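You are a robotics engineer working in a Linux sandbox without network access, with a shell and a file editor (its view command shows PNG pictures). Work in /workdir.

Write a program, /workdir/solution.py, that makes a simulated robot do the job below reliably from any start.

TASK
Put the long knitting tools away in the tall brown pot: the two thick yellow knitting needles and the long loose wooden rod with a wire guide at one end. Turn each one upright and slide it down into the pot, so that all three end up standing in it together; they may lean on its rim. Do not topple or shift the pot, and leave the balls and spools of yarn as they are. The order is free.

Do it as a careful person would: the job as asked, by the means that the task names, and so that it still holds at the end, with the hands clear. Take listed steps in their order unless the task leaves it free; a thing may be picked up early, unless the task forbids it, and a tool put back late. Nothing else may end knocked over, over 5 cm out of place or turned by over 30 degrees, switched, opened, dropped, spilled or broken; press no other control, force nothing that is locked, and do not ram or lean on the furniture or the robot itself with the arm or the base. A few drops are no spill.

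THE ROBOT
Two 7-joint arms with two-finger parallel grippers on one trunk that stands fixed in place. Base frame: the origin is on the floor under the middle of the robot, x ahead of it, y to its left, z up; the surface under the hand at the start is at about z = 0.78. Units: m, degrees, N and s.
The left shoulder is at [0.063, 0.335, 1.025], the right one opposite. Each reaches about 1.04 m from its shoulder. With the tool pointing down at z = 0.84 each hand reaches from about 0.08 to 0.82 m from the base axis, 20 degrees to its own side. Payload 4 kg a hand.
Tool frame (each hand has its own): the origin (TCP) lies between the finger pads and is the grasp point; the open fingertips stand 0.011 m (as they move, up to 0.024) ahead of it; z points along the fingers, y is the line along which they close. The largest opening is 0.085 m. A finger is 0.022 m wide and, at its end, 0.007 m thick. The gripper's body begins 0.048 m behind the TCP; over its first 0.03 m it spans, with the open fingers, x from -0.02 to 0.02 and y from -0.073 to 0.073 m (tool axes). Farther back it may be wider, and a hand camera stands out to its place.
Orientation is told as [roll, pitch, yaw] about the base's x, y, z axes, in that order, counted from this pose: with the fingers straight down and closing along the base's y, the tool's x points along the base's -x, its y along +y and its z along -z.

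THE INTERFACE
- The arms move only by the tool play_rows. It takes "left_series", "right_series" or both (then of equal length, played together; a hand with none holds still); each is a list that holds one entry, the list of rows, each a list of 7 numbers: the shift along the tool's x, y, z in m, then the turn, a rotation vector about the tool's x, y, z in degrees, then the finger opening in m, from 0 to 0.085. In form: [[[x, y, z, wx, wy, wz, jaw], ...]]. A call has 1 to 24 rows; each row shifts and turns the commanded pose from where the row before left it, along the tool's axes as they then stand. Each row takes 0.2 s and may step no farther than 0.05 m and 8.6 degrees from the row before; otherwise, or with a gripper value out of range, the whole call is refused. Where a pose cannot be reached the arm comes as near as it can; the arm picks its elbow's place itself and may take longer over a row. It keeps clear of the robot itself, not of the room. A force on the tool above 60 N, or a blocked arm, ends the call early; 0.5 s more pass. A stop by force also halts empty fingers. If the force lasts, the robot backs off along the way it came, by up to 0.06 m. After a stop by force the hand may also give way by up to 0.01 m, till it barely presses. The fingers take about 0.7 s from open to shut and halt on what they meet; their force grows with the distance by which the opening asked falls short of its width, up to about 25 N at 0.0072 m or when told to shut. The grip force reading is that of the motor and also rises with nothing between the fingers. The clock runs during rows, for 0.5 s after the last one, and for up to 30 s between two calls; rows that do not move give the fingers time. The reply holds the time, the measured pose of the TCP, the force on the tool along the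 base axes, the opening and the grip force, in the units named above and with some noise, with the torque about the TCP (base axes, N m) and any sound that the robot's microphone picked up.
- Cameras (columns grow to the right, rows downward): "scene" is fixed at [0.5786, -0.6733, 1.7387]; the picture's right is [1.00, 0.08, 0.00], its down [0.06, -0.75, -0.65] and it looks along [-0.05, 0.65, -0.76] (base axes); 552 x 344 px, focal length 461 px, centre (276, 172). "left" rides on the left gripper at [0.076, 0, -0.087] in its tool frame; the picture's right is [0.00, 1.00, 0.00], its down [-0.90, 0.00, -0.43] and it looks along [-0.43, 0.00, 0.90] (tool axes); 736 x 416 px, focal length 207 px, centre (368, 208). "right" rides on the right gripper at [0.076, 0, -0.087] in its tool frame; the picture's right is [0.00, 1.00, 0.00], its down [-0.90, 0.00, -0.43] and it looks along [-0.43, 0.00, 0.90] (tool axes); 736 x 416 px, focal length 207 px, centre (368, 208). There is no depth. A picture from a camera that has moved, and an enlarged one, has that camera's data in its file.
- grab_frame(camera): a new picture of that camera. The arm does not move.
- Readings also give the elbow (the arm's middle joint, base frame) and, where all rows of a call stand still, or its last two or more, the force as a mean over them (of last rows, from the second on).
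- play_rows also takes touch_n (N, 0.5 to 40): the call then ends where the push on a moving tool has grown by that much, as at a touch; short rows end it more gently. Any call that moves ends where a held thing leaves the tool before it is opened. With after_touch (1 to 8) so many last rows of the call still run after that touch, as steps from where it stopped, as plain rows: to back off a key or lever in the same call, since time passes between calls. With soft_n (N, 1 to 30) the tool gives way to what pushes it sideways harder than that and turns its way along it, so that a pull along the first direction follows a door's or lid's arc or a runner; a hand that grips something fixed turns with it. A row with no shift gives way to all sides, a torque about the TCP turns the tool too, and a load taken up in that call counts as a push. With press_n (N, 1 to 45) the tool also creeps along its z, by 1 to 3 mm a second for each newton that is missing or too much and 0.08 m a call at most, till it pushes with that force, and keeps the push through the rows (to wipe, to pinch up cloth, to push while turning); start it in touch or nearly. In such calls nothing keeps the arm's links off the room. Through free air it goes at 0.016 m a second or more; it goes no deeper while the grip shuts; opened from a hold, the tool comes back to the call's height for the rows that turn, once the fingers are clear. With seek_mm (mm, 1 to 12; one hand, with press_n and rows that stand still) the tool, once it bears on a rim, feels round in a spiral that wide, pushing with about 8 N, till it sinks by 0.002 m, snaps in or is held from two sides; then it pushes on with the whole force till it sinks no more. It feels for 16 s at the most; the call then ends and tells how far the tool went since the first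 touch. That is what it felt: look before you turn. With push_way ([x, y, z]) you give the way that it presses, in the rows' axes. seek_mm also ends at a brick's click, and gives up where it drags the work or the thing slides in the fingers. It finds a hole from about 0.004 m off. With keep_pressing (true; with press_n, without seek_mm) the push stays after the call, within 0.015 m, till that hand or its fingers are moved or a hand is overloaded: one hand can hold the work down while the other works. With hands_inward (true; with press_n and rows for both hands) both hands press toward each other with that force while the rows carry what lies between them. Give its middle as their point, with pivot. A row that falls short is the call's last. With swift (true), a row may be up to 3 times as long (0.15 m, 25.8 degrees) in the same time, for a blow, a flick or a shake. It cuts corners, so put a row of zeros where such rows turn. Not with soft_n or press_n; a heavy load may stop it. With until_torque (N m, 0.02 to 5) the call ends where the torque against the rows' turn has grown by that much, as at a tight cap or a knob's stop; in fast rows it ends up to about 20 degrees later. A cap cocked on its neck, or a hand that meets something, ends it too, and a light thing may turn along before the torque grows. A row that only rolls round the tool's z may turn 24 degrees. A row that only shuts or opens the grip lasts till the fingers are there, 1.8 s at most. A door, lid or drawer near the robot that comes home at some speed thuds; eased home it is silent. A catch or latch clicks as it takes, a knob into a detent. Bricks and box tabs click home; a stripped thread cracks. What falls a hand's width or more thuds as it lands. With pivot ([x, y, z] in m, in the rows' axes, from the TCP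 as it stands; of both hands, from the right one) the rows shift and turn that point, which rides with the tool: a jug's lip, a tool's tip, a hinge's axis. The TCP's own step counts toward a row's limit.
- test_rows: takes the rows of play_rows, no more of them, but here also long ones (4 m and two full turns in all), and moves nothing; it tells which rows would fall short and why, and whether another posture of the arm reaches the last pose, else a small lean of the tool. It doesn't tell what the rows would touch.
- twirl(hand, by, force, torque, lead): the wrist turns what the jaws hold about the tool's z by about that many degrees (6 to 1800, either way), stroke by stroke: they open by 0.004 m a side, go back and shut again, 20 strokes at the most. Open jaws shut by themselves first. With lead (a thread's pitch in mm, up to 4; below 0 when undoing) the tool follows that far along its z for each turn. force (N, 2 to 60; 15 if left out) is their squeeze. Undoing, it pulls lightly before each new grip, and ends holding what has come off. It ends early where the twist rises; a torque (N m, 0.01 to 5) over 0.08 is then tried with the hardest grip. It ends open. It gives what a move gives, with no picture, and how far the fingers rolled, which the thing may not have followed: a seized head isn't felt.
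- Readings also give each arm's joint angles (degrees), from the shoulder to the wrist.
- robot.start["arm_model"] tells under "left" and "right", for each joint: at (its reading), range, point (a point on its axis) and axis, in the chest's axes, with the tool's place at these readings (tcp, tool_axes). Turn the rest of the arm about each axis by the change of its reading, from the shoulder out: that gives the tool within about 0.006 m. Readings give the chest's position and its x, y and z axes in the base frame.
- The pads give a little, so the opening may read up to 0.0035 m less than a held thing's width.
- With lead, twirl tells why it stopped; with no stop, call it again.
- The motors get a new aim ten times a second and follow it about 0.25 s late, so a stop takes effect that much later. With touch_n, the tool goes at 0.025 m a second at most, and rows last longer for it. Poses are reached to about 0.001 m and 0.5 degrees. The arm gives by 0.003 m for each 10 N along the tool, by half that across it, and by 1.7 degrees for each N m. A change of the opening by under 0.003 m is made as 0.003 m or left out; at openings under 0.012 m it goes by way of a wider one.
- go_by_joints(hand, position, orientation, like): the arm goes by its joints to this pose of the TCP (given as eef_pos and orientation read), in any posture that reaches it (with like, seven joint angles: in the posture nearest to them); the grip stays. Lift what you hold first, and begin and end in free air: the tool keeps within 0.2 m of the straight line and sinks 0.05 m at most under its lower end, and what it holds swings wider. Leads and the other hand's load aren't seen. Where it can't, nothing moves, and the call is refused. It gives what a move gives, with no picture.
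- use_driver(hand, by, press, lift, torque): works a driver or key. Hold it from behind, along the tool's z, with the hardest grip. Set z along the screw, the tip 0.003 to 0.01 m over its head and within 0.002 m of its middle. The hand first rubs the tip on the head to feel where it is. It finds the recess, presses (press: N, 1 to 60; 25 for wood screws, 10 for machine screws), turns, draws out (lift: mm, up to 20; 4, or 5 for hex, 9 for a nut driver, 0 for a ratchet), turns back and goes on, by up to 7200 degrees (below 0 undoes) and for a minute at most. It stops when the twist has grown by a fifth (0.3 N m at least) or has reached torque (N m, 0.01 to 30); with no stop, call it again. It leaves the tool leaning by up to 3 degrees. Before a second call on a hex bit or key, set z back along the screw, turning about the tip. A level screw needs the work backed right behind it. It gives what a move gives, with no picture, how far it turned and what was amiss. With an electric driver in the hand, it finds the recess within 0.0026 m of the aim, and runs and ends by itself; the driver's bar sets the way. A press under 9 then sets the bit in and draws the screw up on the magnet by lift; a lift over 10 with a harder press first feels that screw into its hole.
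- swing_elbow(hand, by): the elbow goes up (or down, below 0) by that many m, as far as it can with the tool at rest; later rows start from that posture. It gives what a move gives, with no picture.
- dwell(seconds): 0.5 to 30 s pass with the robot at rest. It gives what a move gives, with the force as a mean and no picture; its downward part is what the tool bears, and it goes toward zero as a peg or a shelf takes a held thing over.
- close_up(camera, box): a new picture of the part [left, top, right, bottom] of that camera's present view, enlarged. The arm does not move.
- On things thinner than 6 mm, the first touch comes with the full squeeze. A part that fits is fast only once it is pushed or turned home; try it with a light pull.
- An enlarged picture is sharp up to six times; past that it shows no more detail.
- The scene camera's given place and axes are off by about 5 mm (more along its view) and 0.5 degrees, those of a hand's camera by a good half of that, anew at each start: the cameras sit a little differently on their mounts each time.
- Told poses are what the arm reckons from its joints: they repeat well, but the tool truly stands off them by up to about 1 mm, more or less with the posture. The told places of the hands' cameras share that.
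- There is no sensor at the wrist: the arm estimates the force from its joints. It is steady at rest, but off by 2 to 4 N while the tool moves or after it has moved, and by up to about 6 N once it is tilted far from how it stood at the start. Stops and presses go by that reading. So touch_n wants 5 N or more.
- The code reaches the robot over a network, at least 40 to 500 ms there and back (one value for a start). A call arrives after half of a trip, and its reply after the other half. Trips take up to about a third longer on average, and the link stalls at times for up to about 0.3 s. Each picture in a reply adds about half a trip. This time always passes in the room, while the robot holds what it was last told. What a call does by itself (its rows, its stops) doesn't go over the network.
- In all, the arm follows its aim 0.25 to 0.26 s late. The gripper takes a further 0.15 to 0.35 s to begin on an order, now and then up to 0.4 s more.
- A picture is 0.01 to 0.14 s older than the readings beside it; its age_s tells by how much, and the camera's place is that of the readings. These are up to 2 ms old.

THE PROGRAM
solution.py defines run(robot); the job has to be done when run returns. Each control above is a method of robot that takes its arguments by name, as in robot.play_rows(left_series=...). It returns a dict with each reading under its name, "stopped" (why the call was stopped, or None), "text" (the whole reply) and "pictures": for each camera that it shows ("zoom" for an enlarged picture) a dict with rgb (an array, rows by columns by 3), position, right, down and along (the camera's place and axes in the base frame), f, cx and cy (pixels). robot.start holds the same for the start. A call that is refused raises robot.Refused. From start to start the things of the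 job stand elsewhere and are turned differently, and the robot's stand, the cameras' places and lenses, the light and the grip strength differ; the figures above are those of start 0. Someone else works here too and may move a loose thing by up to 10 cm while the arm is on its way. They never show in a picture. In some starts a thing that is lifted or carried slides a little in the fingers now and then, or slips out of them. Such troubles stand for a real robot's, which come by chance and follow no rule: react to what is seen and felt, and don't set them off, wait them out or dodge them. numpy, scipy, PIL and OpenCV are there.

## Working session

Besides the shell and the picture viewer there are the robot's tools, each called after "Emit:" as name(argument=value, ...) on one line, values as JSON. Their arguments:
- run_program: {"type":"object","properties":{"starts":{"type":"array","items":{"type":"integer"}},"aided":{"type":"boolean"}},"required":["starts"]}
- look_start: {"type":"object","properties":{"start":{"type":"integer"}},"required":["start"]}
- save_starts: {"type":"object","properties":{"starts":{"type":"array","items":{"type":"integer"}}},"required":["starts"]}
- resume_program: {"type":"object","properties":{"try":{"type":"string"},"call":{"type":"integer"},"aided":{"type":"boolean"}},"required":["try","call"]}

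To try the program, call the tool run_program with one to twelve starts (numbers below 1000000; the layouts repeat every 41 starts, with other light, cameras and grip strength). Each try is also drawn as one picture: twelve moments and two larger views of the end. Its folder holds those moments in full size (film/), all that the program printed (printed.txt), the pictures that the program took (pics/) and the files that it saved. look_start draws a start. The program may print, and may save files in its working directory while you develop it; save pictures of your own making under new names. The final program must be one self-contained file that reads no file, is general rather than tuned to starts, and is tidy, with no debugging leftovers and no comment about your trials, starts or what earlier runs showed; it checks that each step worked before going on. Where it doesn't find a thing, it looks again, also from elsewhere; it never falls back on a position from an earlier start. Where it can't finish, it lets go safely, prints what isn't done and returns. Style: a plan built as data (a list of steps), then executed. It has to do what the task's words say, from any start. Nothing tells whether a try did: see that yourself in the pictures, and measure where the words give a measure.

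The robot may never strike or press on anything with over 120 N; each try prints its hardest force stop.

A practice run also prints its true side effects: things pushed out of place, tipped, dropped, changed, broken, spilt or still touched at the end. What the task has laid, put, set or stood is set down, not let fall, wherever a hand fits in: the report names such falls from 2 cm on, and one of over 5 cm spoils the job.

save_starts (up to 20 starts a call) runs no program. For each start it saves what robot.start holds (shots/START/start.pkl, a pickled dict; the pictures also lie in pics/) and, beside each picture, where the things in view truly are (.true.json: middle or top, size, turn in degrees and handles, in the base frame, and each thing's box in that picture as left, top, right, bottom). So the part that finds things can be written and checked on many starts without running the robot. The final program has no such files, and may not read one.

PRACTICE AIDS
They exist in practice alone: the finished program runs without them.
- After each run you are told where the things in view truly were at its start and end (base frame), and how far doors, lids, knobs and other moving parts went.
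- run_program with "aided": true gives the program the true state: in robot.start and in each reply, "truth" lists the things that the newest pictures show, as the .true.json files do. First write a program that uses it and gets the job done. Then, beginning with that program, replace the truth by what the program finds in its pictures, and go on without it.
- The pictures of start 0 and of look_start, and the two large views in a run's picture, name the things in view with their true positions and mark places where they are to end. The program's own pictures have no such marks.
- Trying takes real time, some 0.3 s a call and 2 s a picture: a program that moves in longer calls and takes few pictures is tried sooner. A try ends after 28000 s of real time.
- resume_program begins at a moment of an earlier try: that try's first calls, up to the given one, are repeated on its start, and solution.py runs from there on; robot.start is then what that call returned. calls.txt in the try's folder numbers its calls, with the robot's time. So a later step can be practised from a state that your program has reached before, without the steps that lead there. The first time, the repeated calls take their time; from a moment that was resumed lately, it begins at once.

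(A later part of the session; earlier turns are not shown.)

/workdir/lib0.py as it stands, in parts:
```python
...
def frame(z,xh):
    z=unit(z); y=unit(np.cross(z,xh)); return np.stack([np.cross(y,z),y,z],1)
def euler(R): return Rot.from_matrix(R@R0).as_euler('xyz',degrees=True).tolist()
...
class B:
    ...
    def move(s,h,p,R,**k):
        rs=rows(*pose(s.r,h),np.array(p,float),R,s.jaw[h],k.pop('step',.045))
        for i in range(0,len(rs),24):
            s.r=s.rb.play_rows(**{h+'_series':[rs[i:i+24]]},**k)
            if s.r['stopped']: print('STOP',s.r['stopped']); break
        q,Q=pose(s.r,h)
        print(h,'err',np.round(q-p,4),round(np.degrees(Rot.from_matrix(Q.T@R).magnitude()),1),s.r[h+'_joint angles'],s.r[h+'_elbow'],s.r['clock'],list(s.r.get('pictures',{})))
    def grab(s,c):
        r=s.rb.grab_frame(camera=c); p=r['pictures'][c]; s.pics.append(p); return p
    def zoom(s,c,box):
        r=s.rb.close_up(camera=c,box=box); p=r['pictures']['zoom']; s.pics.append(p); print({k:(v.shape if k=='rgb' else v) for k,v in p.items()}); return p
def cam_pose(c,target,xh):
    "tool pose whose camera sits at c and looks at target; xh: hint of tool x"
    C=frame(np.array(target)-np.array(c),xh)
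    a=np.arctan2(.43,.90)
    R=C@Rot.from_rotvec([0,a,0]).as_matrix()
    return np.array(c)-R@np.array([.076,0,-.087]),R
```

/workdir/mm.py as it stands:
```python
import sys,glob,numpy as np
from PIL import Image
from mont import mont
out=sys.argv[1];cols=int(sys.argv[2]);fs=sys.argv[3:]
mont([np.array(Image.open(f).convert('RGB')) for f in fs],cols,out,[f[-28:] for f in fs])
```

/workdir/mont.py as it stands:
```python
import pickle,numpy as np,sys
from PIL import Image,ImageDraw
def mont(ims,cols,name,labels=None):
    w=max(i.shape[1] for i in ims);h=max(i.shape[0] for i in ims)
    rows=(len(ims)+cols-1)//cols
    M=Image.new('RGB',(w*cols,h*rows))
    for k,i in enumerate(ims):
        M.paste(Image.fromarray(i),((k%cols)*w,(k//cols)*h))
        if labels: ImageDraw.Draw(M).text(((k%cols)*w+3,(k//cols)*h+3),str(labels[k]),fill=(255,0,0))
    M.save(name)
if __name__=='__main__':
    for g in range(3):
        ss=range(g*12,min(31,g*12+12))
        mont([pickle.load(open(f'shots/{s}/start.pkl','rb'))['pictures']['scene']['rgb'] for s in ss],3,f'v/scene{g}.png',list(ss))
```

```bash
cd /workdir; cut -c1-250 runs/004_start0/printed.txt | head -90
```

```text
  T start 0.0 0.0853 [0.0, 0.0, 0.0] [('thi', [0.864, 0.018, 0.862], 137.0, 92), ('nee', [0.44, -0.16, 0.88], -90.0, 0), ('thi', [0.837, -0.003, 0.844], -48.0, 105), ('thr', [0.326, 0.084, 0.785], -65.0, 90)]
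left err [ 0.     0.    -0.001] 0.3 [77.4, -15.0, 70.0, 81.2, 14.2, 103.7, 175.4] [0.0471, 0.4331, 1.4328] 4.2 []
goj [ 7.073  1.102 -2.275 70.417 -2.687 91.134 17.174] [0.] [20.4, 0.6, 11.3, 71.0, -2.9, 91.0, 17.4] 11.9 None
goj [  2.481  37.273  -6.449  78.022 -42.613  36.172  69.355] [0.] [1.2, 37.5, -8.7, 77.6, -39.9, 35.9, 67.5] 15.7 None
  T  15.7 0.0853 [-2.4, 2.5, -1.6] [('thi', [0.864, 0.018, 0.862], 137.0, 92), ('nee', [0.44, -0.16, 0.88], -90.0, 0), ('thi', [0.837, -0.003, 0.844], -48.0, 105), ('thr', [0.326, 0.084, 0.785], -65.0, 90)]
jaw 0.0317 0.0 None
right err [-0.     0.001  0.   ] 0.4 [-3.2, 47.1, -17.2, 83.7, -48.0, 22.0, 83.2] [0.3659, -0.353, 1.313] 20.1 []
  T  20.1 0.0317 [-2.3, 2.2, 0.4] [('thi', [0.864, 0.018, 0.862], 137.0, 92), ('nee', [0.44, -0.16, 0.88], -90.0, 0), ('thi', [0.837, -0.003, 0.844], -48.0, 105), ('thr', [0.326, 0.084, 0.785], -65.0, 90)]
right err [ 0.    -0.001  0.   ] 0.3 [0.4, 52.8, -16.1, 78.3, -47.6, 20.2, 81.5] [0.3939, -0.3341, 1.28] 22.1 []
  T  22.1 0.0317 [-0.7, 1.1, -0.7] [('thi', [0.864, 0.018, 0.862], 137.0, 92), ('nee', [0.44, -0.16, 0.88], -90.0, 0), ('thi', [0.837, -0.003, 0.844], -48.0, 105), ('thr', [0.326, 0.084, 0.785], -65.0, 90)]
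jaw 0.0068 24.2 None
  T  23.9 0.0068 [-1.9, 0.4, -1.0] [('thi', [0.862, 0.019, 0.863], 138.0, 92), ('nee', [0.44, -0.16, 0.88], -90.0, 0), ('thi', [0.837, -0.003, 0.844], -48.0, 105), ('thr', [0.326, 0.084, 0.785], -65.0, 90)]
right err [0.001 0.001 0.   ] 0.2 [2.9, 48.1, -11.3, 76.1, -44.7, 26.6, 74.7] [0.372, -0.3191, 1.3071] 26.1 []
  T  26.1 0.0068 [-2.8, 2.8, -1.3] [('thi', [0.862, 0.021, 0.912], 138.0, 92), ('nee', [0.44, -0.16, 0.88], -90.0, 0), ('thi', [0.837, -0.003, 0.844], -48.0, 105), ('thr', [0.326, 0.084, 0.785], -65.0, 90)]
right err [-0.     0.    -0.001] 0.2 [6.6, 41.1, -4.4, 69.1, -38.7, 38.9, 62.1] [0.335, -0.304, 1.342] 27.8 []
  T  27.8 0.0068 [-2.6, 1.7, -2.9] [('thi', [0.861, 0.02, 1.01], 138.0, 92), ('nee', [0.44, -0.16, 0.88], -90.0, 0), ('thi', [0.837, -0.003, 0.844], -48.0, 105), ('thr', [0.326, 0.084, 0.785], -65.0, 90)]
  T  27.8 0.0068 [-2.6, 1.7, -2.9] [('thi', [0.861, 0.02, 1.01], 138.0, 92), ('nee', [0.44, -0.16, 0.88], -90.0, 0), ('thi', [0.837, -0.003, 0.844], -48.0, 105), ('thr', [0.326, 0.084, 0.785], -65.0, 90)]
right err [-0.001  0.001 -0.   ] 0.3 [18.9, 12.2, 17.8, 71.4, -36.5, 67.3, -38.7] [0.148, -0.3059, 1.436] 32.0 []
  T  32.0 0.0068 [-1.0, 1.7, -1.2] [('thi', [0.714, -0.139, 1.179], 20.0, 61), ('nee', [0.44, -0.16, 0.88], -90.0, 0), ('thi', [0.837, -0.003, 0.844], -48.0, 105), ('thr', [0.326, 0.084, 0.785], -65.0, 90)]
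right err [ 0.001 -0.     0.   ] 0.3 [18.7, -8.6, 17.5, 74.2, -30.0, 82.4, -135.3] [0.0041, -0.3551, 1.441] 35.3 []
  T  35.3 0.0068 [-0.7, 1.0, -2.1] [('thi', [0.435, -0.179, 1.216], -63.0, 2), ('nee', [0.44, -0.16, 0.88], -90.0, 0), ('thi', [0.837, -0.003, 0.844], -48.0, 105), ('thr', [0.326, 0.084, 0.785], -65.0, 90)]
right err [ 0.     0.001 -0.001] 0.2 [20.9, -11.2, 20.6, 115.5, -39.5, 50.4, -110.5] [-0.0121, -0.364, 1.438] 39.2 []
  T  39.2 0.0068 [-0.7, 1.3, 0.8] [('thi', [0.434, -0.176, 1.005], -62.0, 2), ('nee', [0.44, -0.16, 0.88], -90.0, 0), ('thi', [0.837, -0.003, 0.844], -48.0, 105), ('thr', [0.326, 0.084, 0.785], -65.0, 90)]
STOP stopped in row 1 (right hand): the force on the tool changed by as much as was asked; the commanded pose now lies on the row's line, as far along as the tool got
right err [0.001 0.    0.02 ] 0.2 [21.0, -10.2, 21.5, 118.4, -42.1, 48.0, -106.4] [-0.005, -0.3609, 1.4389] 41.4 []
  T  41.4 0.0068 [-3.1, 1.5, 1.0] [('thi', [0.434, -0.177, 0.986], -62.0, 2), ('nee', [0.44, -0.16, 0.88], -90.0, 0), ('thi', [0.837, -0.003, 0.844], -48.0, 105), ('thr', [0.326, 0.084, 0.785], -65.0, 90)]
clock: 41.4
left_eef_pos: [0.3502, 0.4001, 1.1993]
left_orientation: [-0.1, 0.0, 0.0]
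left_wrist_force: [-0.9, -1.3, 0.0]
left_ft_torque: [0.11, -0.19, -0.08]
left_width: 0.0853
left_gripper_force: 0.0
left_joint angles: [77.1, -14.9, 69.7, 81.2, 14.2, 103.6, 175.3]
left_elbow: [0.046, 0.4319, 1.4329]
right_eef_pos: [0.4332, -0.1803, 1.1202]
right_orientation: [0.2, -45.2, 49.9]
right_wrist_force: [-3.1, 1.5, 1.0]
right_ft_torque: [-0.11, -0.12, -0.39]
right_width: 0.0068
right_gripper_force: 24.5
right_joint angles: [21.0, -10.2, 21.5, 118.4, -42.1, 48.0, -106.4]
right_elbow: [-0.005, -0.3609, 1.4389]
right joints allow a turn about the tool's z of: [70.0, -360.0]
chest position: [-0.0, -0.0001, 1.0248]
chest axes: [[1.0, 0.0, 0.0], [0.0, 1.0, 0.0], [0.0, 0.0, 1.0]]
stopped in row 1 (right hand): the force on the tool changed by as much as was asked; the commanded pose now lies on the row's line, as far along as the tool got
right err [-0.001  0.001  0.   ] 0.1 [23.4, -3.4, 5.8, 107.1, -20.7, 46.5, -135.6] [0.0399, -0.345, 1.445] 44.7 []
  T  44.7 0.0068 [-2.2, 0.4, -2.4] [('thi', [0.448, -0.141, 0.984], -62.0, 13), ('nee', [0.44, -0.16, 0.88], -90.0, 0), ('thi', [0.837, -0.003, 0.844], -48.0, 105), ('thr', [0.326, 0.084, 0.785], -65.0, 90)]
jaw 0.04 0.1 None
right err [-0.    -0.001 -0.001] 0.2 [20.7, -12.6, 8.8, 110.3, -20.5, 53.7, -132.1] [-0.0231, -0.367, 1.436] 47.9 []
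  T  47.9 0.04 [0.4, 1.6, 0.1] [('thi', [0.454, -0.129, 0.974], -58.0, 20), ('nee', [0.44, -0.16, 0.88], -90.0, 0), ('thi', [0.837, -0.003, 0.844], -48.0, 105), ('thr', [0.326, 0.084, 0.785], -65.0, 90)]
right err [0.001 0.001 0.001] 0.5 [18.6, -9.9, 6.9, 80.1, -17.4, 80.3, -141.4] [-0.0061, -0.3579, 1.439] 51.1 []
  T  51.1 0.04 [-0.8, 0.5, -2.6] [('thi', [0.454, -0.129, 0.974], -58.0, 20), ('nee', [0.44, -0.16, 0.88], -90.0, 0), ('thi', [0.837, -0.003, 0.844], -48.0, 105), ('thr', [0.326, 0.084, 0.785], -65.0, 90)]
goj [  5.15   38.494  -8.026  84.635 -45.893  24.412  69.294] [0.] [4.8, 38.6, -8.6, 84.3, -44.2, 24.6, 67.6] 62.7 None
  T  62.7 0.04 [-1.6, 1.8, -0.9] [('thi', [0.454, -0.129, 0.974], -58.0, 20), ('nee', [0.44, -0.16, 0.88], -90.0, 0), ('thi', [0.837, -0.003, 0.844], -48.0, 105), ('thr', [0.326, 0.084, 0.785], -65.0, 90)]
jaw 0.032 0.0 None
right err [-0.    -0.     0.002] 0.2 [-3.6, 50.9, -24.0, 87.7, -47.8, 8.8, 81.4] [0.3841, -0.356, 1.2919] 66.4 []
  T  66.4 0.032 [-3.8, 1.6, -1.9] [('thi', [0.454, -0.129, 0.974], -58.0, 20), ('nee', [0.44, -0.16, 0.88], -90.0, 0), ('thi', [0.837, -0.003, 0.844], -48.0, 105), ('thr', [0.326, 0.084, 0.785], -65.0, 90)]
right err [ 0.004 -0.009  0.022] 1.2 [-0.9, 55.3, -21.6, 80.6, -47.0, 11.3, 79.8] [0.404, -0.3411, 1.2658] 68.6 []
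  T  68.6 0.032 [-8.2, -11.5, 27.6] [('thi', [0.454, -0.129, 0.974], -58.0, 20), ('nee', [0.44, -0.16, 0.88], -90.0, 0), ('thi', [0.841, 0.005, 0.844], -35.0, 105), ('thr', [0.326, 0.084, 0.785], -65.0, 90)]
jaw 0.0 18.0 None
  T  70.6 0.0 [-17.5, -1.6, 27.9] [('thi', [0.454, -0.129, 0.974], -58.0, 20), ('nee', [0.44, -0.16, 0.88], -90.0, 0), ('thi', [0.842, 0.009, 0.844], -26.0, 105), ('thr', [0.326, 0.084, 0.785], -65.0, 90)]
right err [ 0.004 -0.005 -0.024] 1.7 [5.2, 52.9, -13.2, 80.2, -49.8, 13.5, 76.7] [0.394, -0.3052, 1.2798] 72.3 []
  T  72.3 0.0 [-2.3, 1.0, -1.7] [('thi', [0.454, -0.129, 0.974], -58.0, 20), ('nee', [0.44, -0.16, 0.88], -90.0, 0), ('thi', [0.841, 0.008, 0.843], 130.0, 105), ('thr', [0.326, 0.084, 0.785], -65.0, 90)]
right err [-0.001  0.     0.   ] 0.1 [11.0, 41.8, -2.3, 75.9, -43.4, 28.4, 62.6] [0.336, -0.2821, 1.3389] 74.4 []
  T  74.4 0.0 [-2.8, 0.8, -0.4] [('thi', [0.454, -0.129, 0.974], -58.0, 20), ('nee', [0.44, -0.16, 0.88], -90.0, 0), ('thi', [0.841, 0.008, 0.843], 130.0, 105), ('thr', [0.326, 0.084, 0.785], -65.0, 90)]
  T  74.4 0.0 [-2.8, 0.8, -0.4] [('thi', [0.454, -0.129, 0.974], -58.0, 20), ('nee', [0.44, -0.16, 0.88], -90.0, 0), ('thi', [0.841, 0.008, 0.843], 130.0, 105), ('thr', [0.326, 0.084, 0.785], -65.0, 90)]
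right err [-0.001  0.    -0.001] 0.2 [13.0, 14.0, 16.5, 73.8, -48.7, 68.5, -29.7] [0.1619, -0.3121, 1.433] 78.3 []
  T  78.3 0.0 [-2.4, 1.8, -0.7] [('thi', [0.454, -0.129, 0.974], -58.0, 20), ('nee', [0.44, -0.16, 0.88], -90.0, 0), ('thi', [0.841, 0.008, 0.843], 130.0, 105), ('thr', [0.326, 0.084, 0.785], -65.0, 90)]
right err [ 0. -0.  0.] 0.3 [7.4, -12.9, 17.1, 97.7, -51.4, 66.5, -110.4] [-0.0311, -0.348, 1.4351] 81.4 []
  T  81.4 0.0 [-0.4, 1.0, -1.3] [('thi', [0.454, -0.129, 0.974], -58.0, 20), ('nee', [0.44, -0.16, 0.88], -90.0, 0), ('thi', [0.841, 0.008, 0.843], 130.0, 105), ('thr', [0.326, 0.084, 0.785], -65.0, 90)]
right err [ 0.    -0.002  0.   ] 0.2 [10.6, -3.9, 25.6, 131.5, -77.0, 52.6, -62.8] [0.0358, -0.3408, 1.4451] 85.4 []
  T  85.4 0.0 [-2.5, 1.3, 0.0] [('thi', [0.454, -0.129, 0.974], -58.0, 20), ('nee', [0.44, -0.16, 0.88], -90.0, 0), ('thi', [0.841, 0.008, 0.843], 130.0, 105), ('thr', [0.326, 0.084, 0.785], -65.0, 90)]
right err [0. 0. 0.] 0.2 [9.7, 1.4, 26.5, 136.4, -85.0, 53.8, -50.3] [0.0739, -0.3339, 1.445] 87.8 []
  T  87.8 0.0 [-0.9, 2.1, 0.0] [('thi', [0.454, -0.129, 0.974], -58.0, 20), ('nee', [0.44, -0.16, 0.88], -90.0, 0), ('thi', [0.841, 0.008, 0.843], 130.0, 105), ('thr', [0.326, 0.084, 0.785], -65.0, 90)]
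right err [-0.    -0.    -0.001] 0.6 [20.1, -0.1, 15.8, 127.4, -71.7, 33.9, -75.7] [0.0631, -0.3348, 1.446] 90.8 []
  T  90.8 0.0 [-3.1, 0.2, -2.1] [('thi', [0.454, -0.129, 0.974], -58.0, 20), ('nee', [0.44, -0.16, 0.88], -90.0, 0), ('thi', [0.841, 0.008, 0.843], 130.0, 105), ('thr', [0.326, 0.084, 0.785], -65.0, 90)]
jaw 0.0395 0.0 None
right err [-0.001  0.    -0.001] 0.3 [14.5, -9.9, 20.2, 131.2, -59.8, 41.5, -79.9] [-0.0069, -0.3531, 1.4401] 94.1 []
  T  94.1 0.04 [-0.6, 3.1, -1.8] [('thi', [0.441, -0.126, 0.974], -33.0, 20), ('nee', [0.44, -0.16, 0.88], -90.0, 0), ('thi', [0.841, 0.008, 0.843], 130.0, 105), ('thr', [0.326, 0.084, 0.785], -65.0, 90)]
right err [ 0.001 -0.     0.001] 0.3 [8.7, -16.0, 12.0, 106.5, -39.3, 60.1, -112.8] [-0.053, -0.353, 1.43] 97.2 []
  T  97.2 0.04 [0.0, 0.1, -2.3] [('thi', [0.441, -0.126, 0.974], -33.0, 20), ('nee', [0.44, -0.16, 0.88], -90.0, 0), ('thi', [0.841, 0.008, 0.843], 130.0, 105), ('thr', [0.326, 0.084, 0.785], -65.0, 90)]
goj [122.762  15.518  57.35  116.358   0.762  40.246 -43.587] [0.] [120.7, 14.7, 54.3, 116.3, 2.7, 40.3, -45.7] 103.2 None
  T  103.2 0.04 [-0.2, -1.1, -1.6] [('thi', [0.441, -0.126, 0.974], -33.0, 20), ('nee', [0.44, -0.16, 0.88], -90.0, 0), ('thi', [0.841, 0.008, 0.843], 130.0, 105), ('thr', [0.326, 0.084, 0.785], -65.0, 90)]
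jaw 0.032 0.0 None
right err [ 0.    -0.001 -0.001] 0.3 [106.3, 27.8, 40.5, 125.3, -9.4, 18.9, -38.1] [0.0101, -0.1359, 1.3949] 106.8 []
  T  106.8 0.032 [-2.0, 0.1, 0.9] [('thi', [0.441, -0.126, 0.974], -33.0, 20), ('nee', [0.44, -0.16, 0.88], -90.0, 0), ('thi', [0.841, 0.008, 0.843], 130.0, 105), ('thr', [0.326, 0.084, 0.785], -65.0, 90)]
right err [-0.001  0.001  0.001] 0.4 [96.2, 33.9, 30.9, 125.1, -13.0, 11.2, -34.1] [0.0401, -0.0931, 1.372] 108.7 []
  T  108.7 0.0317 [-2.9, -1.7, 3.6] [('thi', [0.441, -0.126, 0.974], -33.0, 20), ('nee', [0.44, -0.16, 0.88], -90.0, 0), ('thi', [0.841, 0.008, 0.843], 130.0, 105), ('thr', [0.326, 0.084, 0.785], -65.0, 90)]
```

View /workdir/runs/004_start0/film.png

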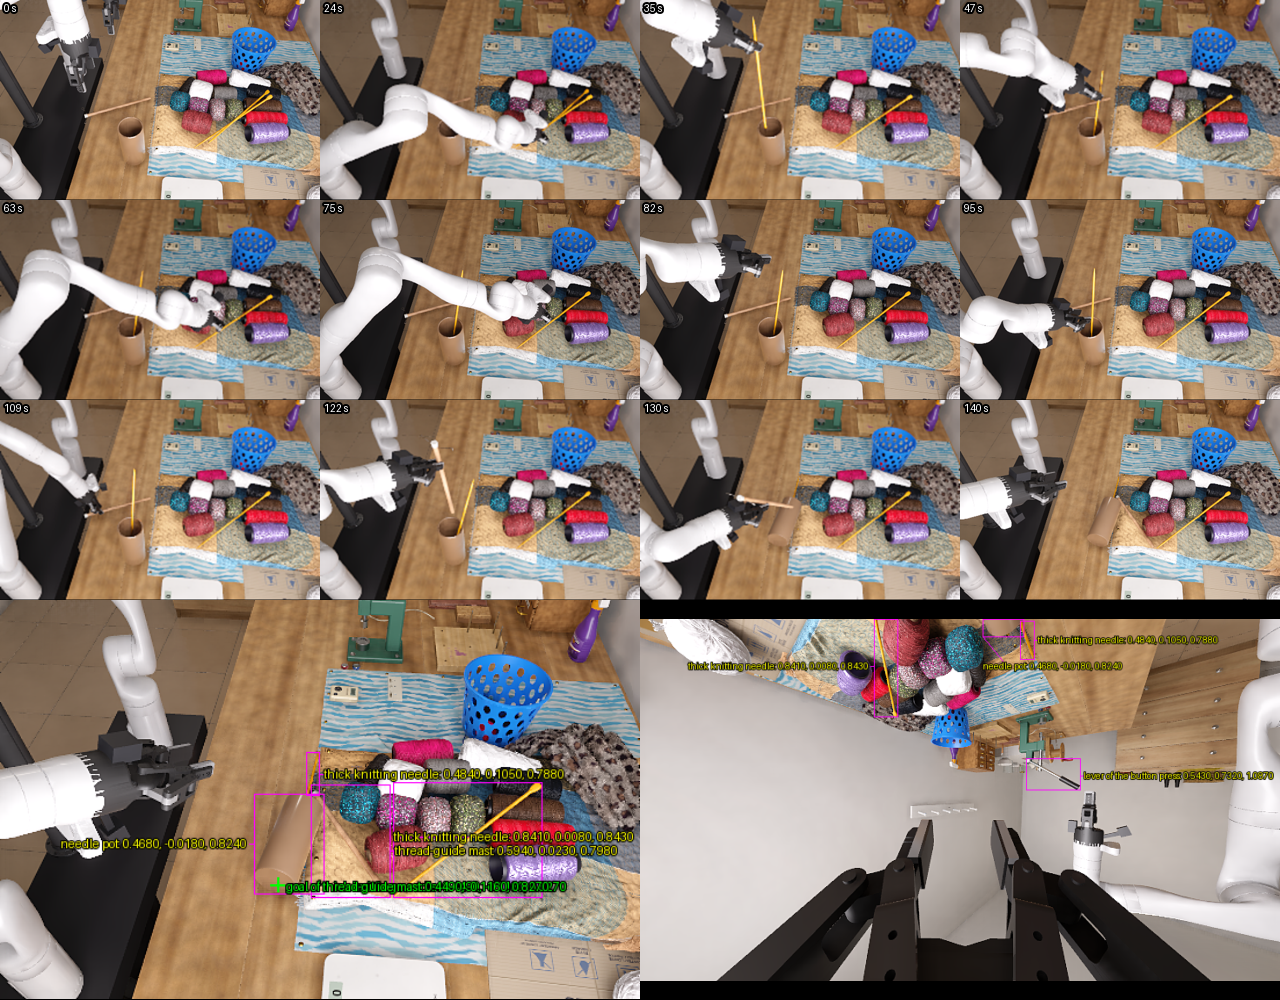

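```bash
cd /workdir; ls runs/004_start0/pics/*.png | tr '\n' ' '; P=runs/004_start0/pics; F=($(ls $P/*.png | tail -n +4)); python3 mm.py v/a.png 2 ${F[@]:0:8};  python3 mm.py v/b.png 2 ${F[@]:8:10}; python3 mm.py v/c.png 2 ${F[@]:26:10}
```

```text
runs/004_start0/pics/000_left.png runs/004_start0/pics/000_right.png runs/004_start0/pics/000_scene.png runs/004_start0/pics/007_right.png runs/004_start0/pics/009_right.png runs/004_start0/pics/013_right.png runs/004_start0/pics/016_right.png runs/004_start0/pics/017_scene.png runs/004_start0/pics/021_right.png runs/004_start0/pics/022_scene.png runs/004_start0/pics/023_left.png runs/004_start0/pics/027_right.png runs/004_start0/pics/028_left.png runs/004_start0/pics/033_right.png runs/004_start0/pics/034_scene.png runs/004_start0/pics/035_left.png runs/004_start0/pics/040_right.png runs/004_start0/pics/042_right.png runs/004_start0/pics/046_right.png runs/004_start0/pics/050_right.png runs/004_start0/pics/051_scene.png runs/004_start0/pics/055_right.png runs/004_start0/pics/056_scene.png runs/004_start0/pics/057_left.png runs/004_start0/pics/061_right.png runs/004_start0/pics/062_left.png runs/004_start0/pics/067_right.png runs/004_start0/pics/068_scene.png runs/004_start0/pics/069_left.png runs/004_start0/pics/074_right.png runs/004_start0/pics/076_right.png runs/004_start0/pics/080_right.png runs/004_start0/pics/084_right.png runs/004_start0/pics/085_scene.png runs/004_start0/pics/089_right.png runs/004_start0/pics/090_scene.png runs/004_start0/pics/091_left.png runs/004_start0/pics/095_right.png runs/004_start0/pics/096_left.png runs/004_start0/pics/100_right.png runs/004_start0/pics/102_scene.png runs/004_start0/pics/103_left.png 
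```

View /workdir/v/a.png

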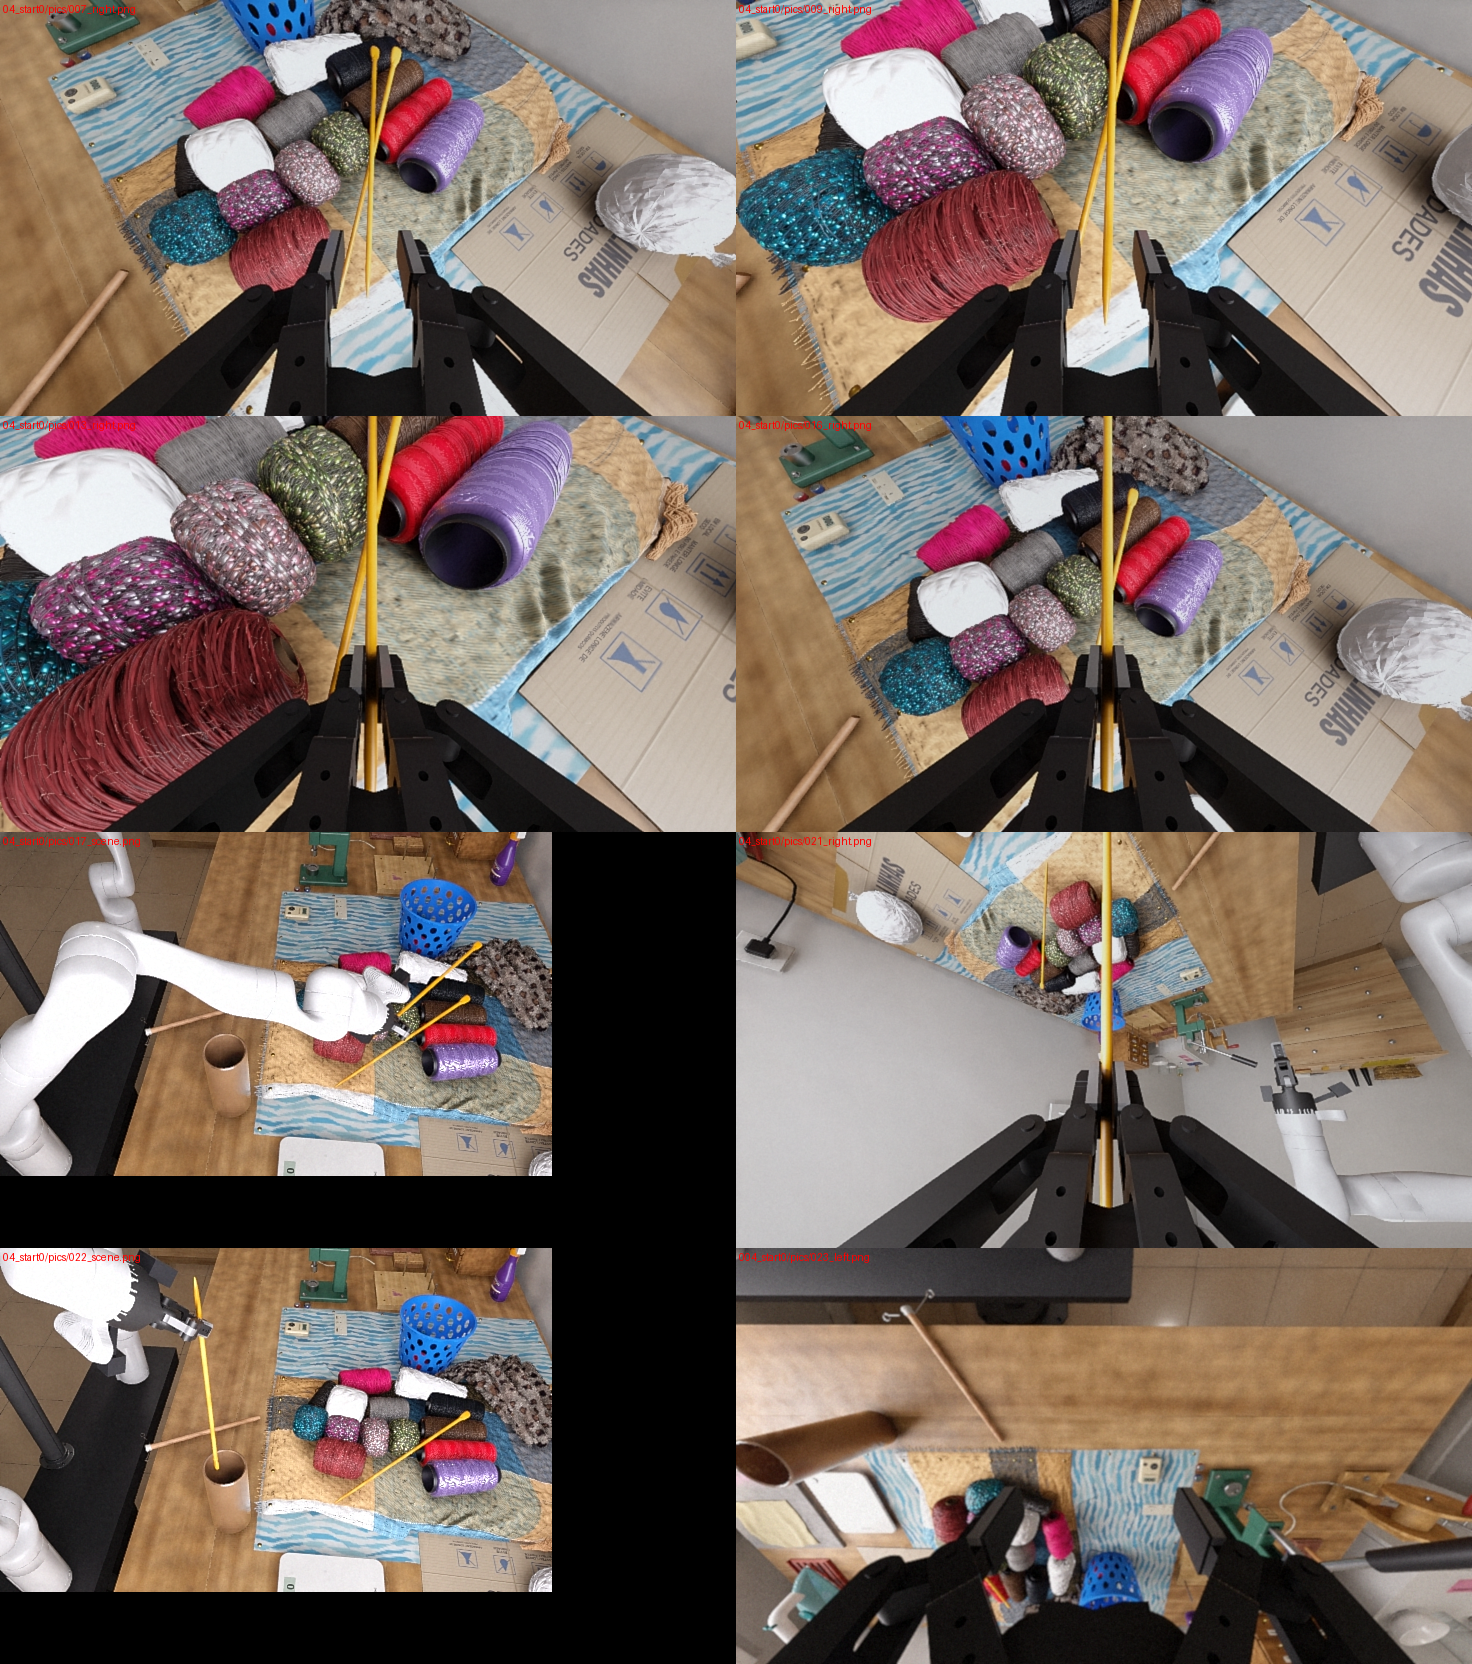

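View /workdir/v/b.png

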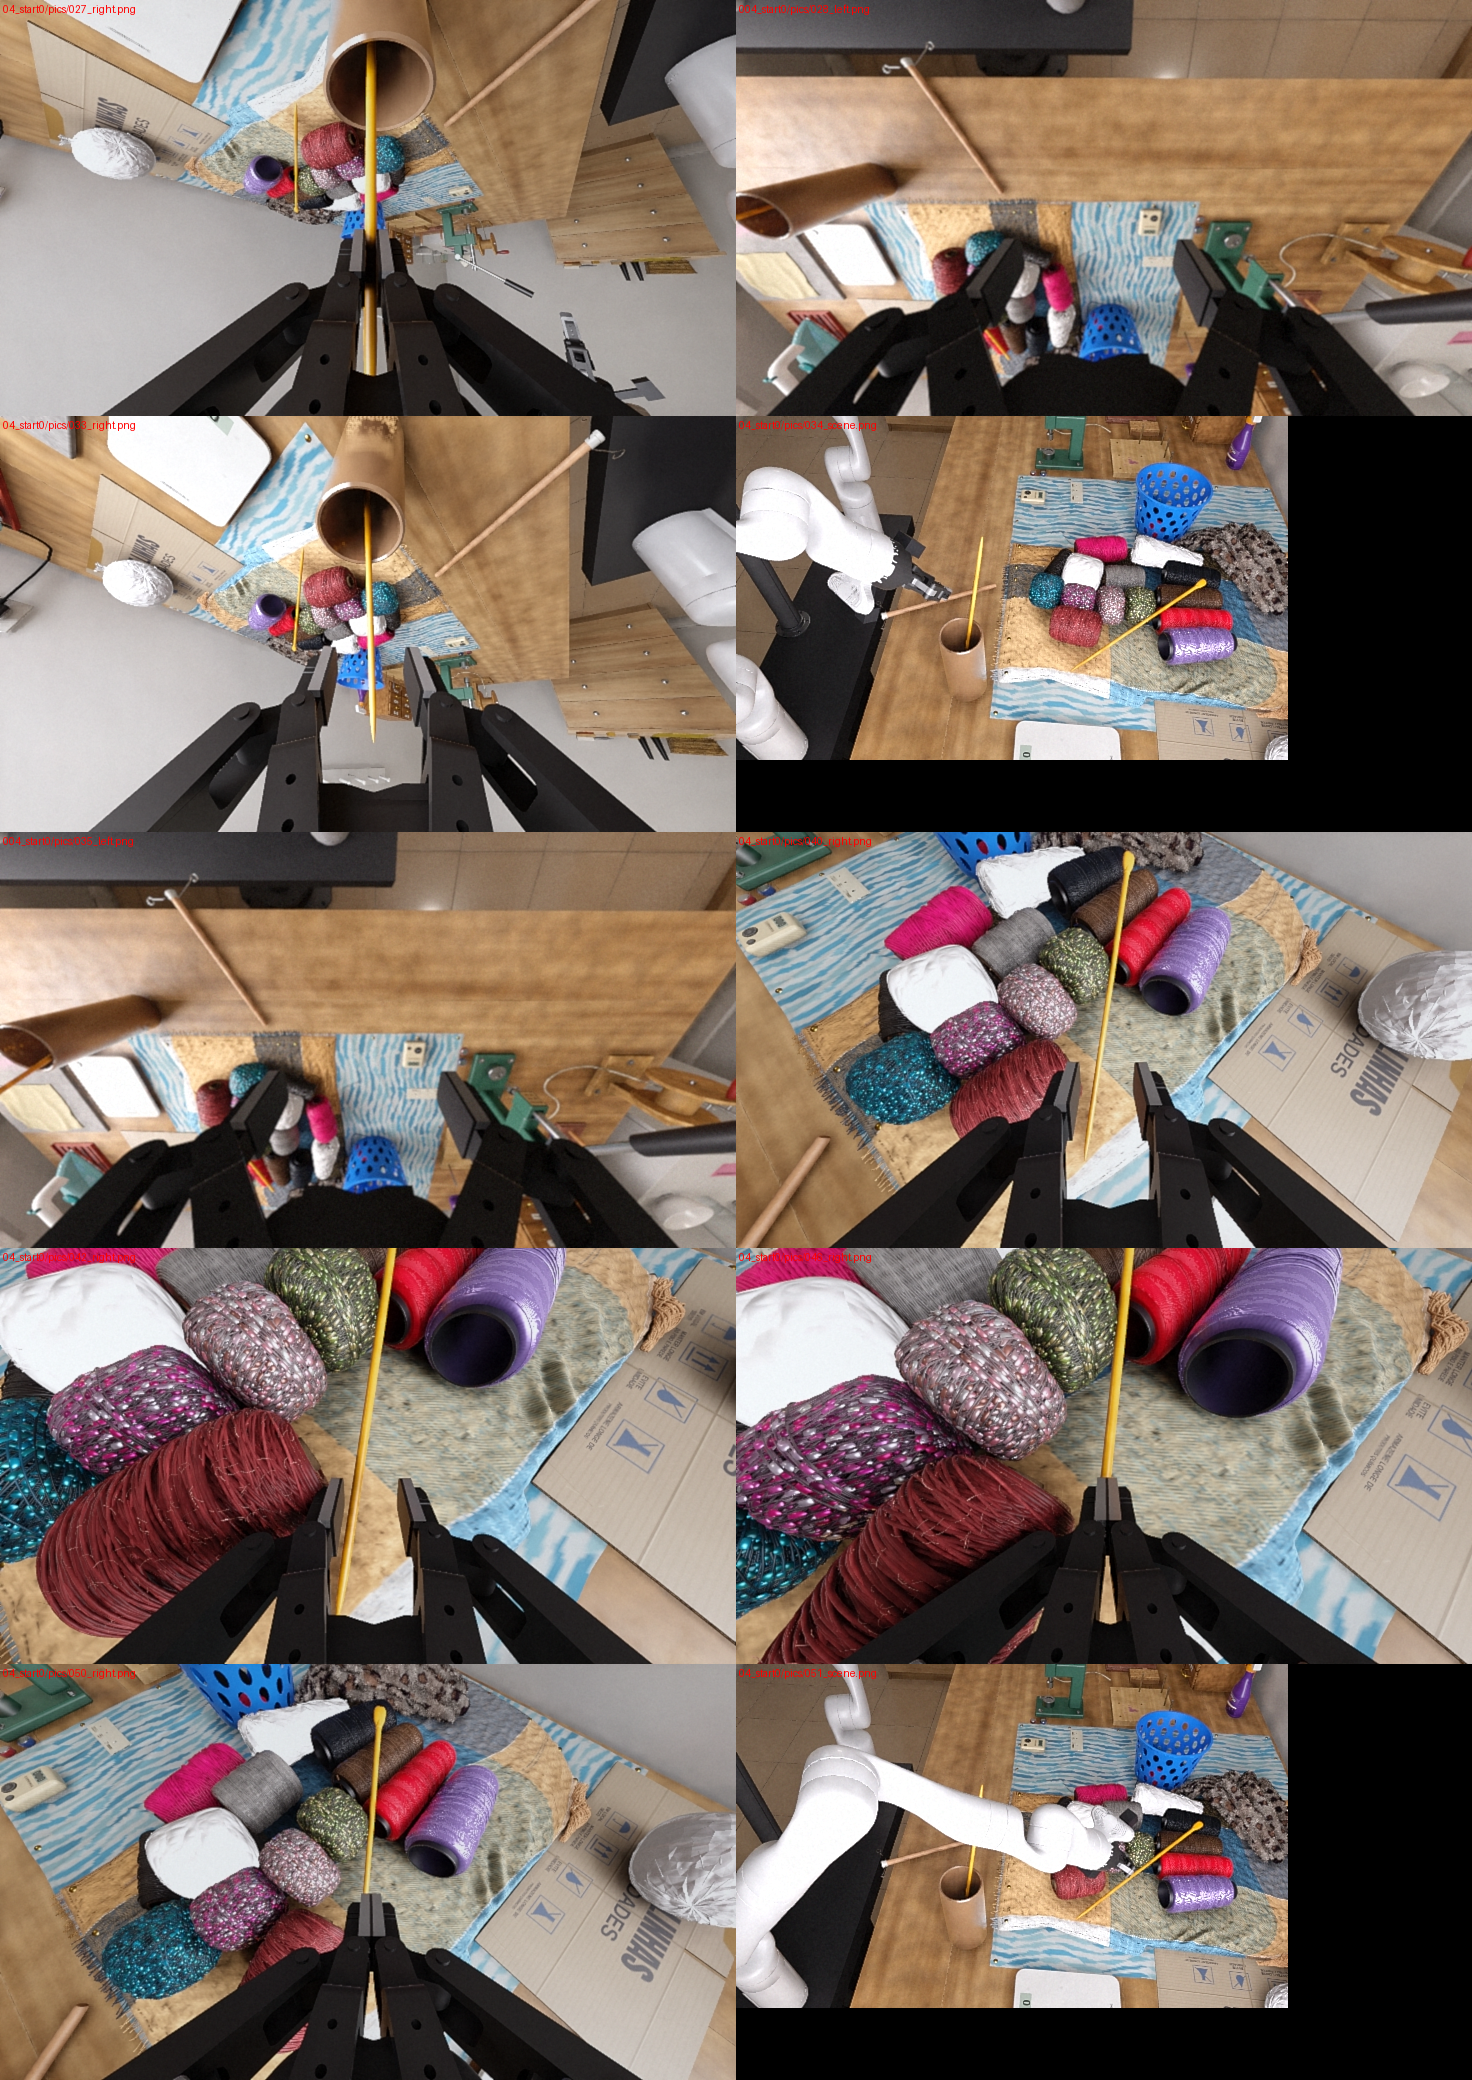

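View /workdir/v/c.png

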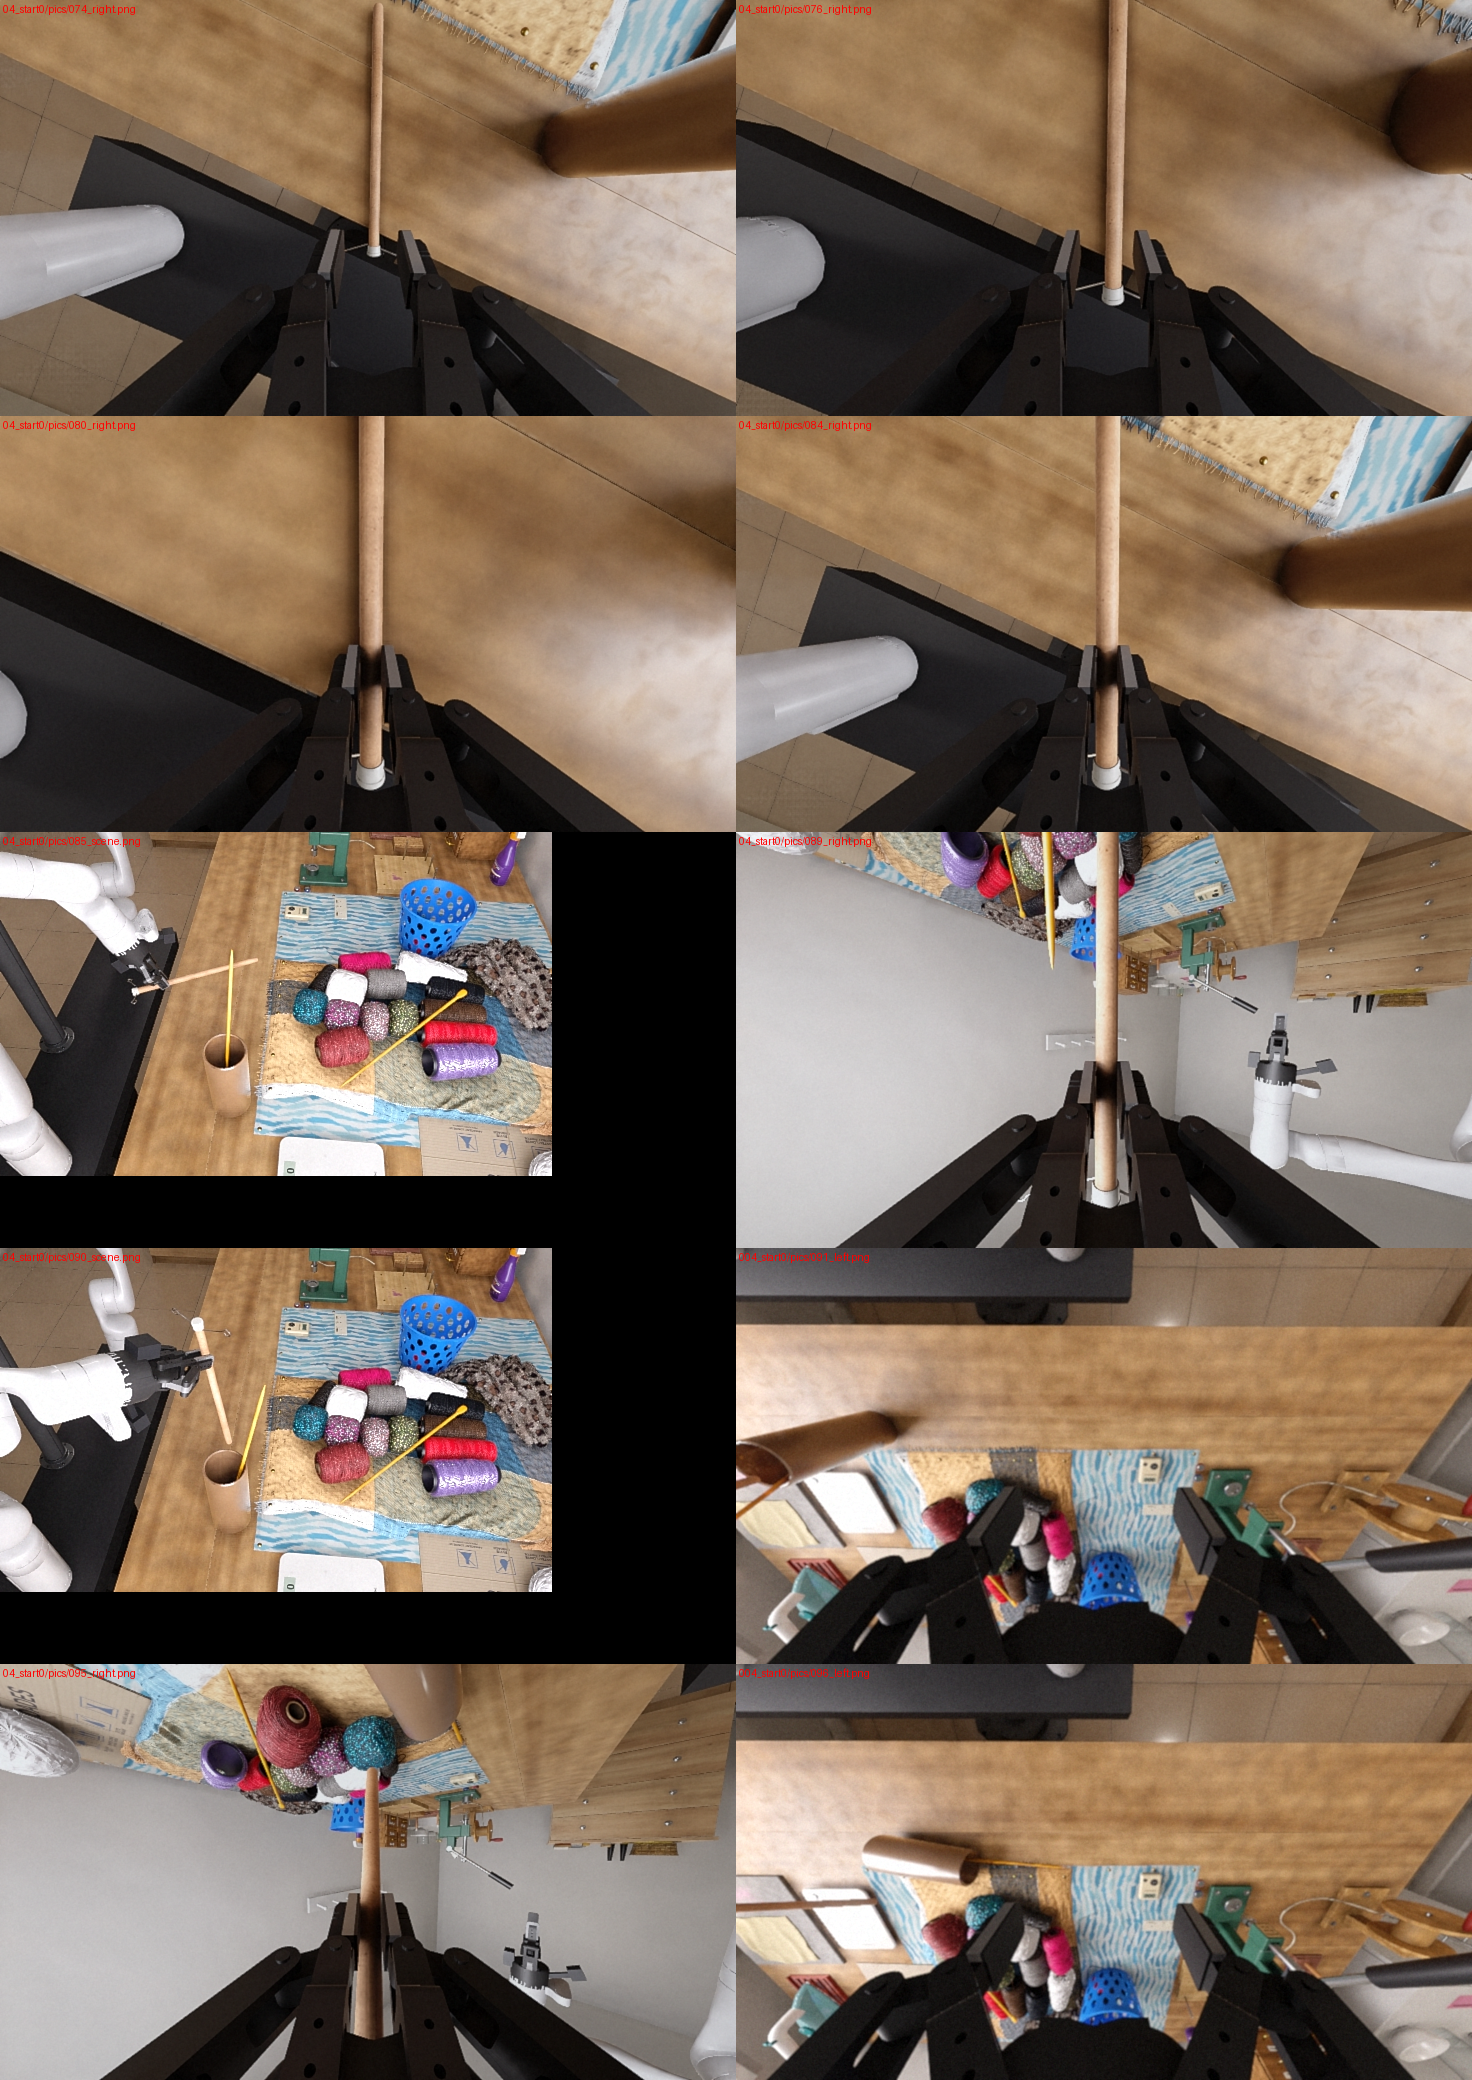

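```bash
cd /workdir; cat > solution.py <<'E'
import sys; sys.path.insert(0,'/workdir')
from lib0 import *; from kin0 import *
np.set_printoptions(precision=3,suppress=True,linewidth=200)
Z=np.array([0,0,1.])
def run(robot):
    b=B(robot); arms={h:Arm(robot.start,h) for h in('left','right')}
    def snap(c,box=None):
        p=b.grab(c) if box is None else b.zoom(c,box)
        p['state']={k:v for k,v in b.r.items() if k not in('pictures','text')}; p['cam']=c
    def goj(h,p,R,seed):
        q,e=arms[h].ik(p,R,seed); print(q,e); b.r=robot.go_by_joints(hand=h,position=list(map(float,p)),orientation=euler(R),like=q[0].tolist())
        print('goj',b.r[h+'_joint angles'],b.r['clock'],b.r['stopped'])
    def jaw(h,w):
        b.jaw[h]=w; b.r=robot.play_rows(**{h+'_series':[[[0,0,0,0,0,0,w]]*2]})
    Rr=frame([1,0,0],Z); pr=np.array([.75,-.25,1.25])
    goj('right',pr,Rr,[10,10,0,100,0,-30,0])
    p,R=cam_pose([.62,.25,1.25],[.62,-.25,1.25],Z); goj('left',p,R,[0,10,0,90,0,30,0])
    snap('left'); snap('left',[268,140,468,276])
    b.move('right',pr,frame([1,0,0],[0,1,0])); snap('left',[268,140,468,276]); snap('right')
    jaw('right',.025); snap('left',[268,140,468,276]); snap('right')
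    jaw('right',.007); snap('left',[268,140,468,276]); snap('right')
    pickle.dump(b.pics,open('pics.pkl','wb'))
E
```

```text
(no output)
```

Emit:
run_program(starts=[0], aided=true)

```text
start 0: the program crashed; ended at 8 s after 2 calls; force stops 0; side effects: none; picture: runs/005_start0/film.png
truly, at the start (base frame, m): thick knitting needle middle [0.864, 0.018, 0.862], turned 137.0 degrees; needle pot middle [0.44, -0.16, 0.88], turned -90.0 degrees; thick knitting needle middle [0.837, -0.003, 0.844], turned -48.0 degrees; thread-guide mast middle [0.326, 0.084, 0.785], turned -65.0 degrees
truly, at the end (base frame, m): thick knitting needle middle [0.864, 0.018, 0.862], turned 137.0 degrees; needle pot middle [0.44, -0.16, 0.88], turned -90.0 degrees; thick knitting needle middle [0.837, -0.003, 0.844], turned -48.0 degrees; thread-guide mast middle [0.326, 0.084, 0.785], turned -65.0 degrees
[[ 15.542  17.635   4.959 106.374 -18.974 -35.161  14.181]] [0.]
solution.py:16: UserWarning: Gimbal lock detected. Setting third angle to zero since it is not possible to uniquely determine all angles.
  goj('right',pr,Rr,[10,10,0,100,0,-30,0])
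goj [14.7, 17.7, 3.8, 106.2, -19.7, -35.2, 15.3] 8.0 None
[[-29.855  58.891 -41.623  78.323 -80.055  87.92  126.622]] [0.]
Traceback (most recent call last):
  File "solution.py", line 17, in run
    p,R=cam_pose([.62,.25,1.25],[.62,-.25,1.25],Z); goj('left',p,R,[0,10,0,90,0,30,0])
                                                    ~~~^^^^^^^^^^^^^^^^^^^^^^^^^^^^^^^
  File "solution.py", line 11, in goj
    q,e=arms[h].ik(p,R,seed); print(q,e); b.r=robot.go_by_joints(hand=h,position=list(map(float,p)),orientation=euler(R),like=q[0].tolist())
                                              ~~~~~~~~~~~~~~~~~~^^^^^^^^^^^^^^^^^^^^^^^^^^^^^^^^^^^^^^^^^^^^^^^^^^^^^^^^^^^^^^^^^^^^^^^^^^^^
Refused: it found no way there; nothing moved
```

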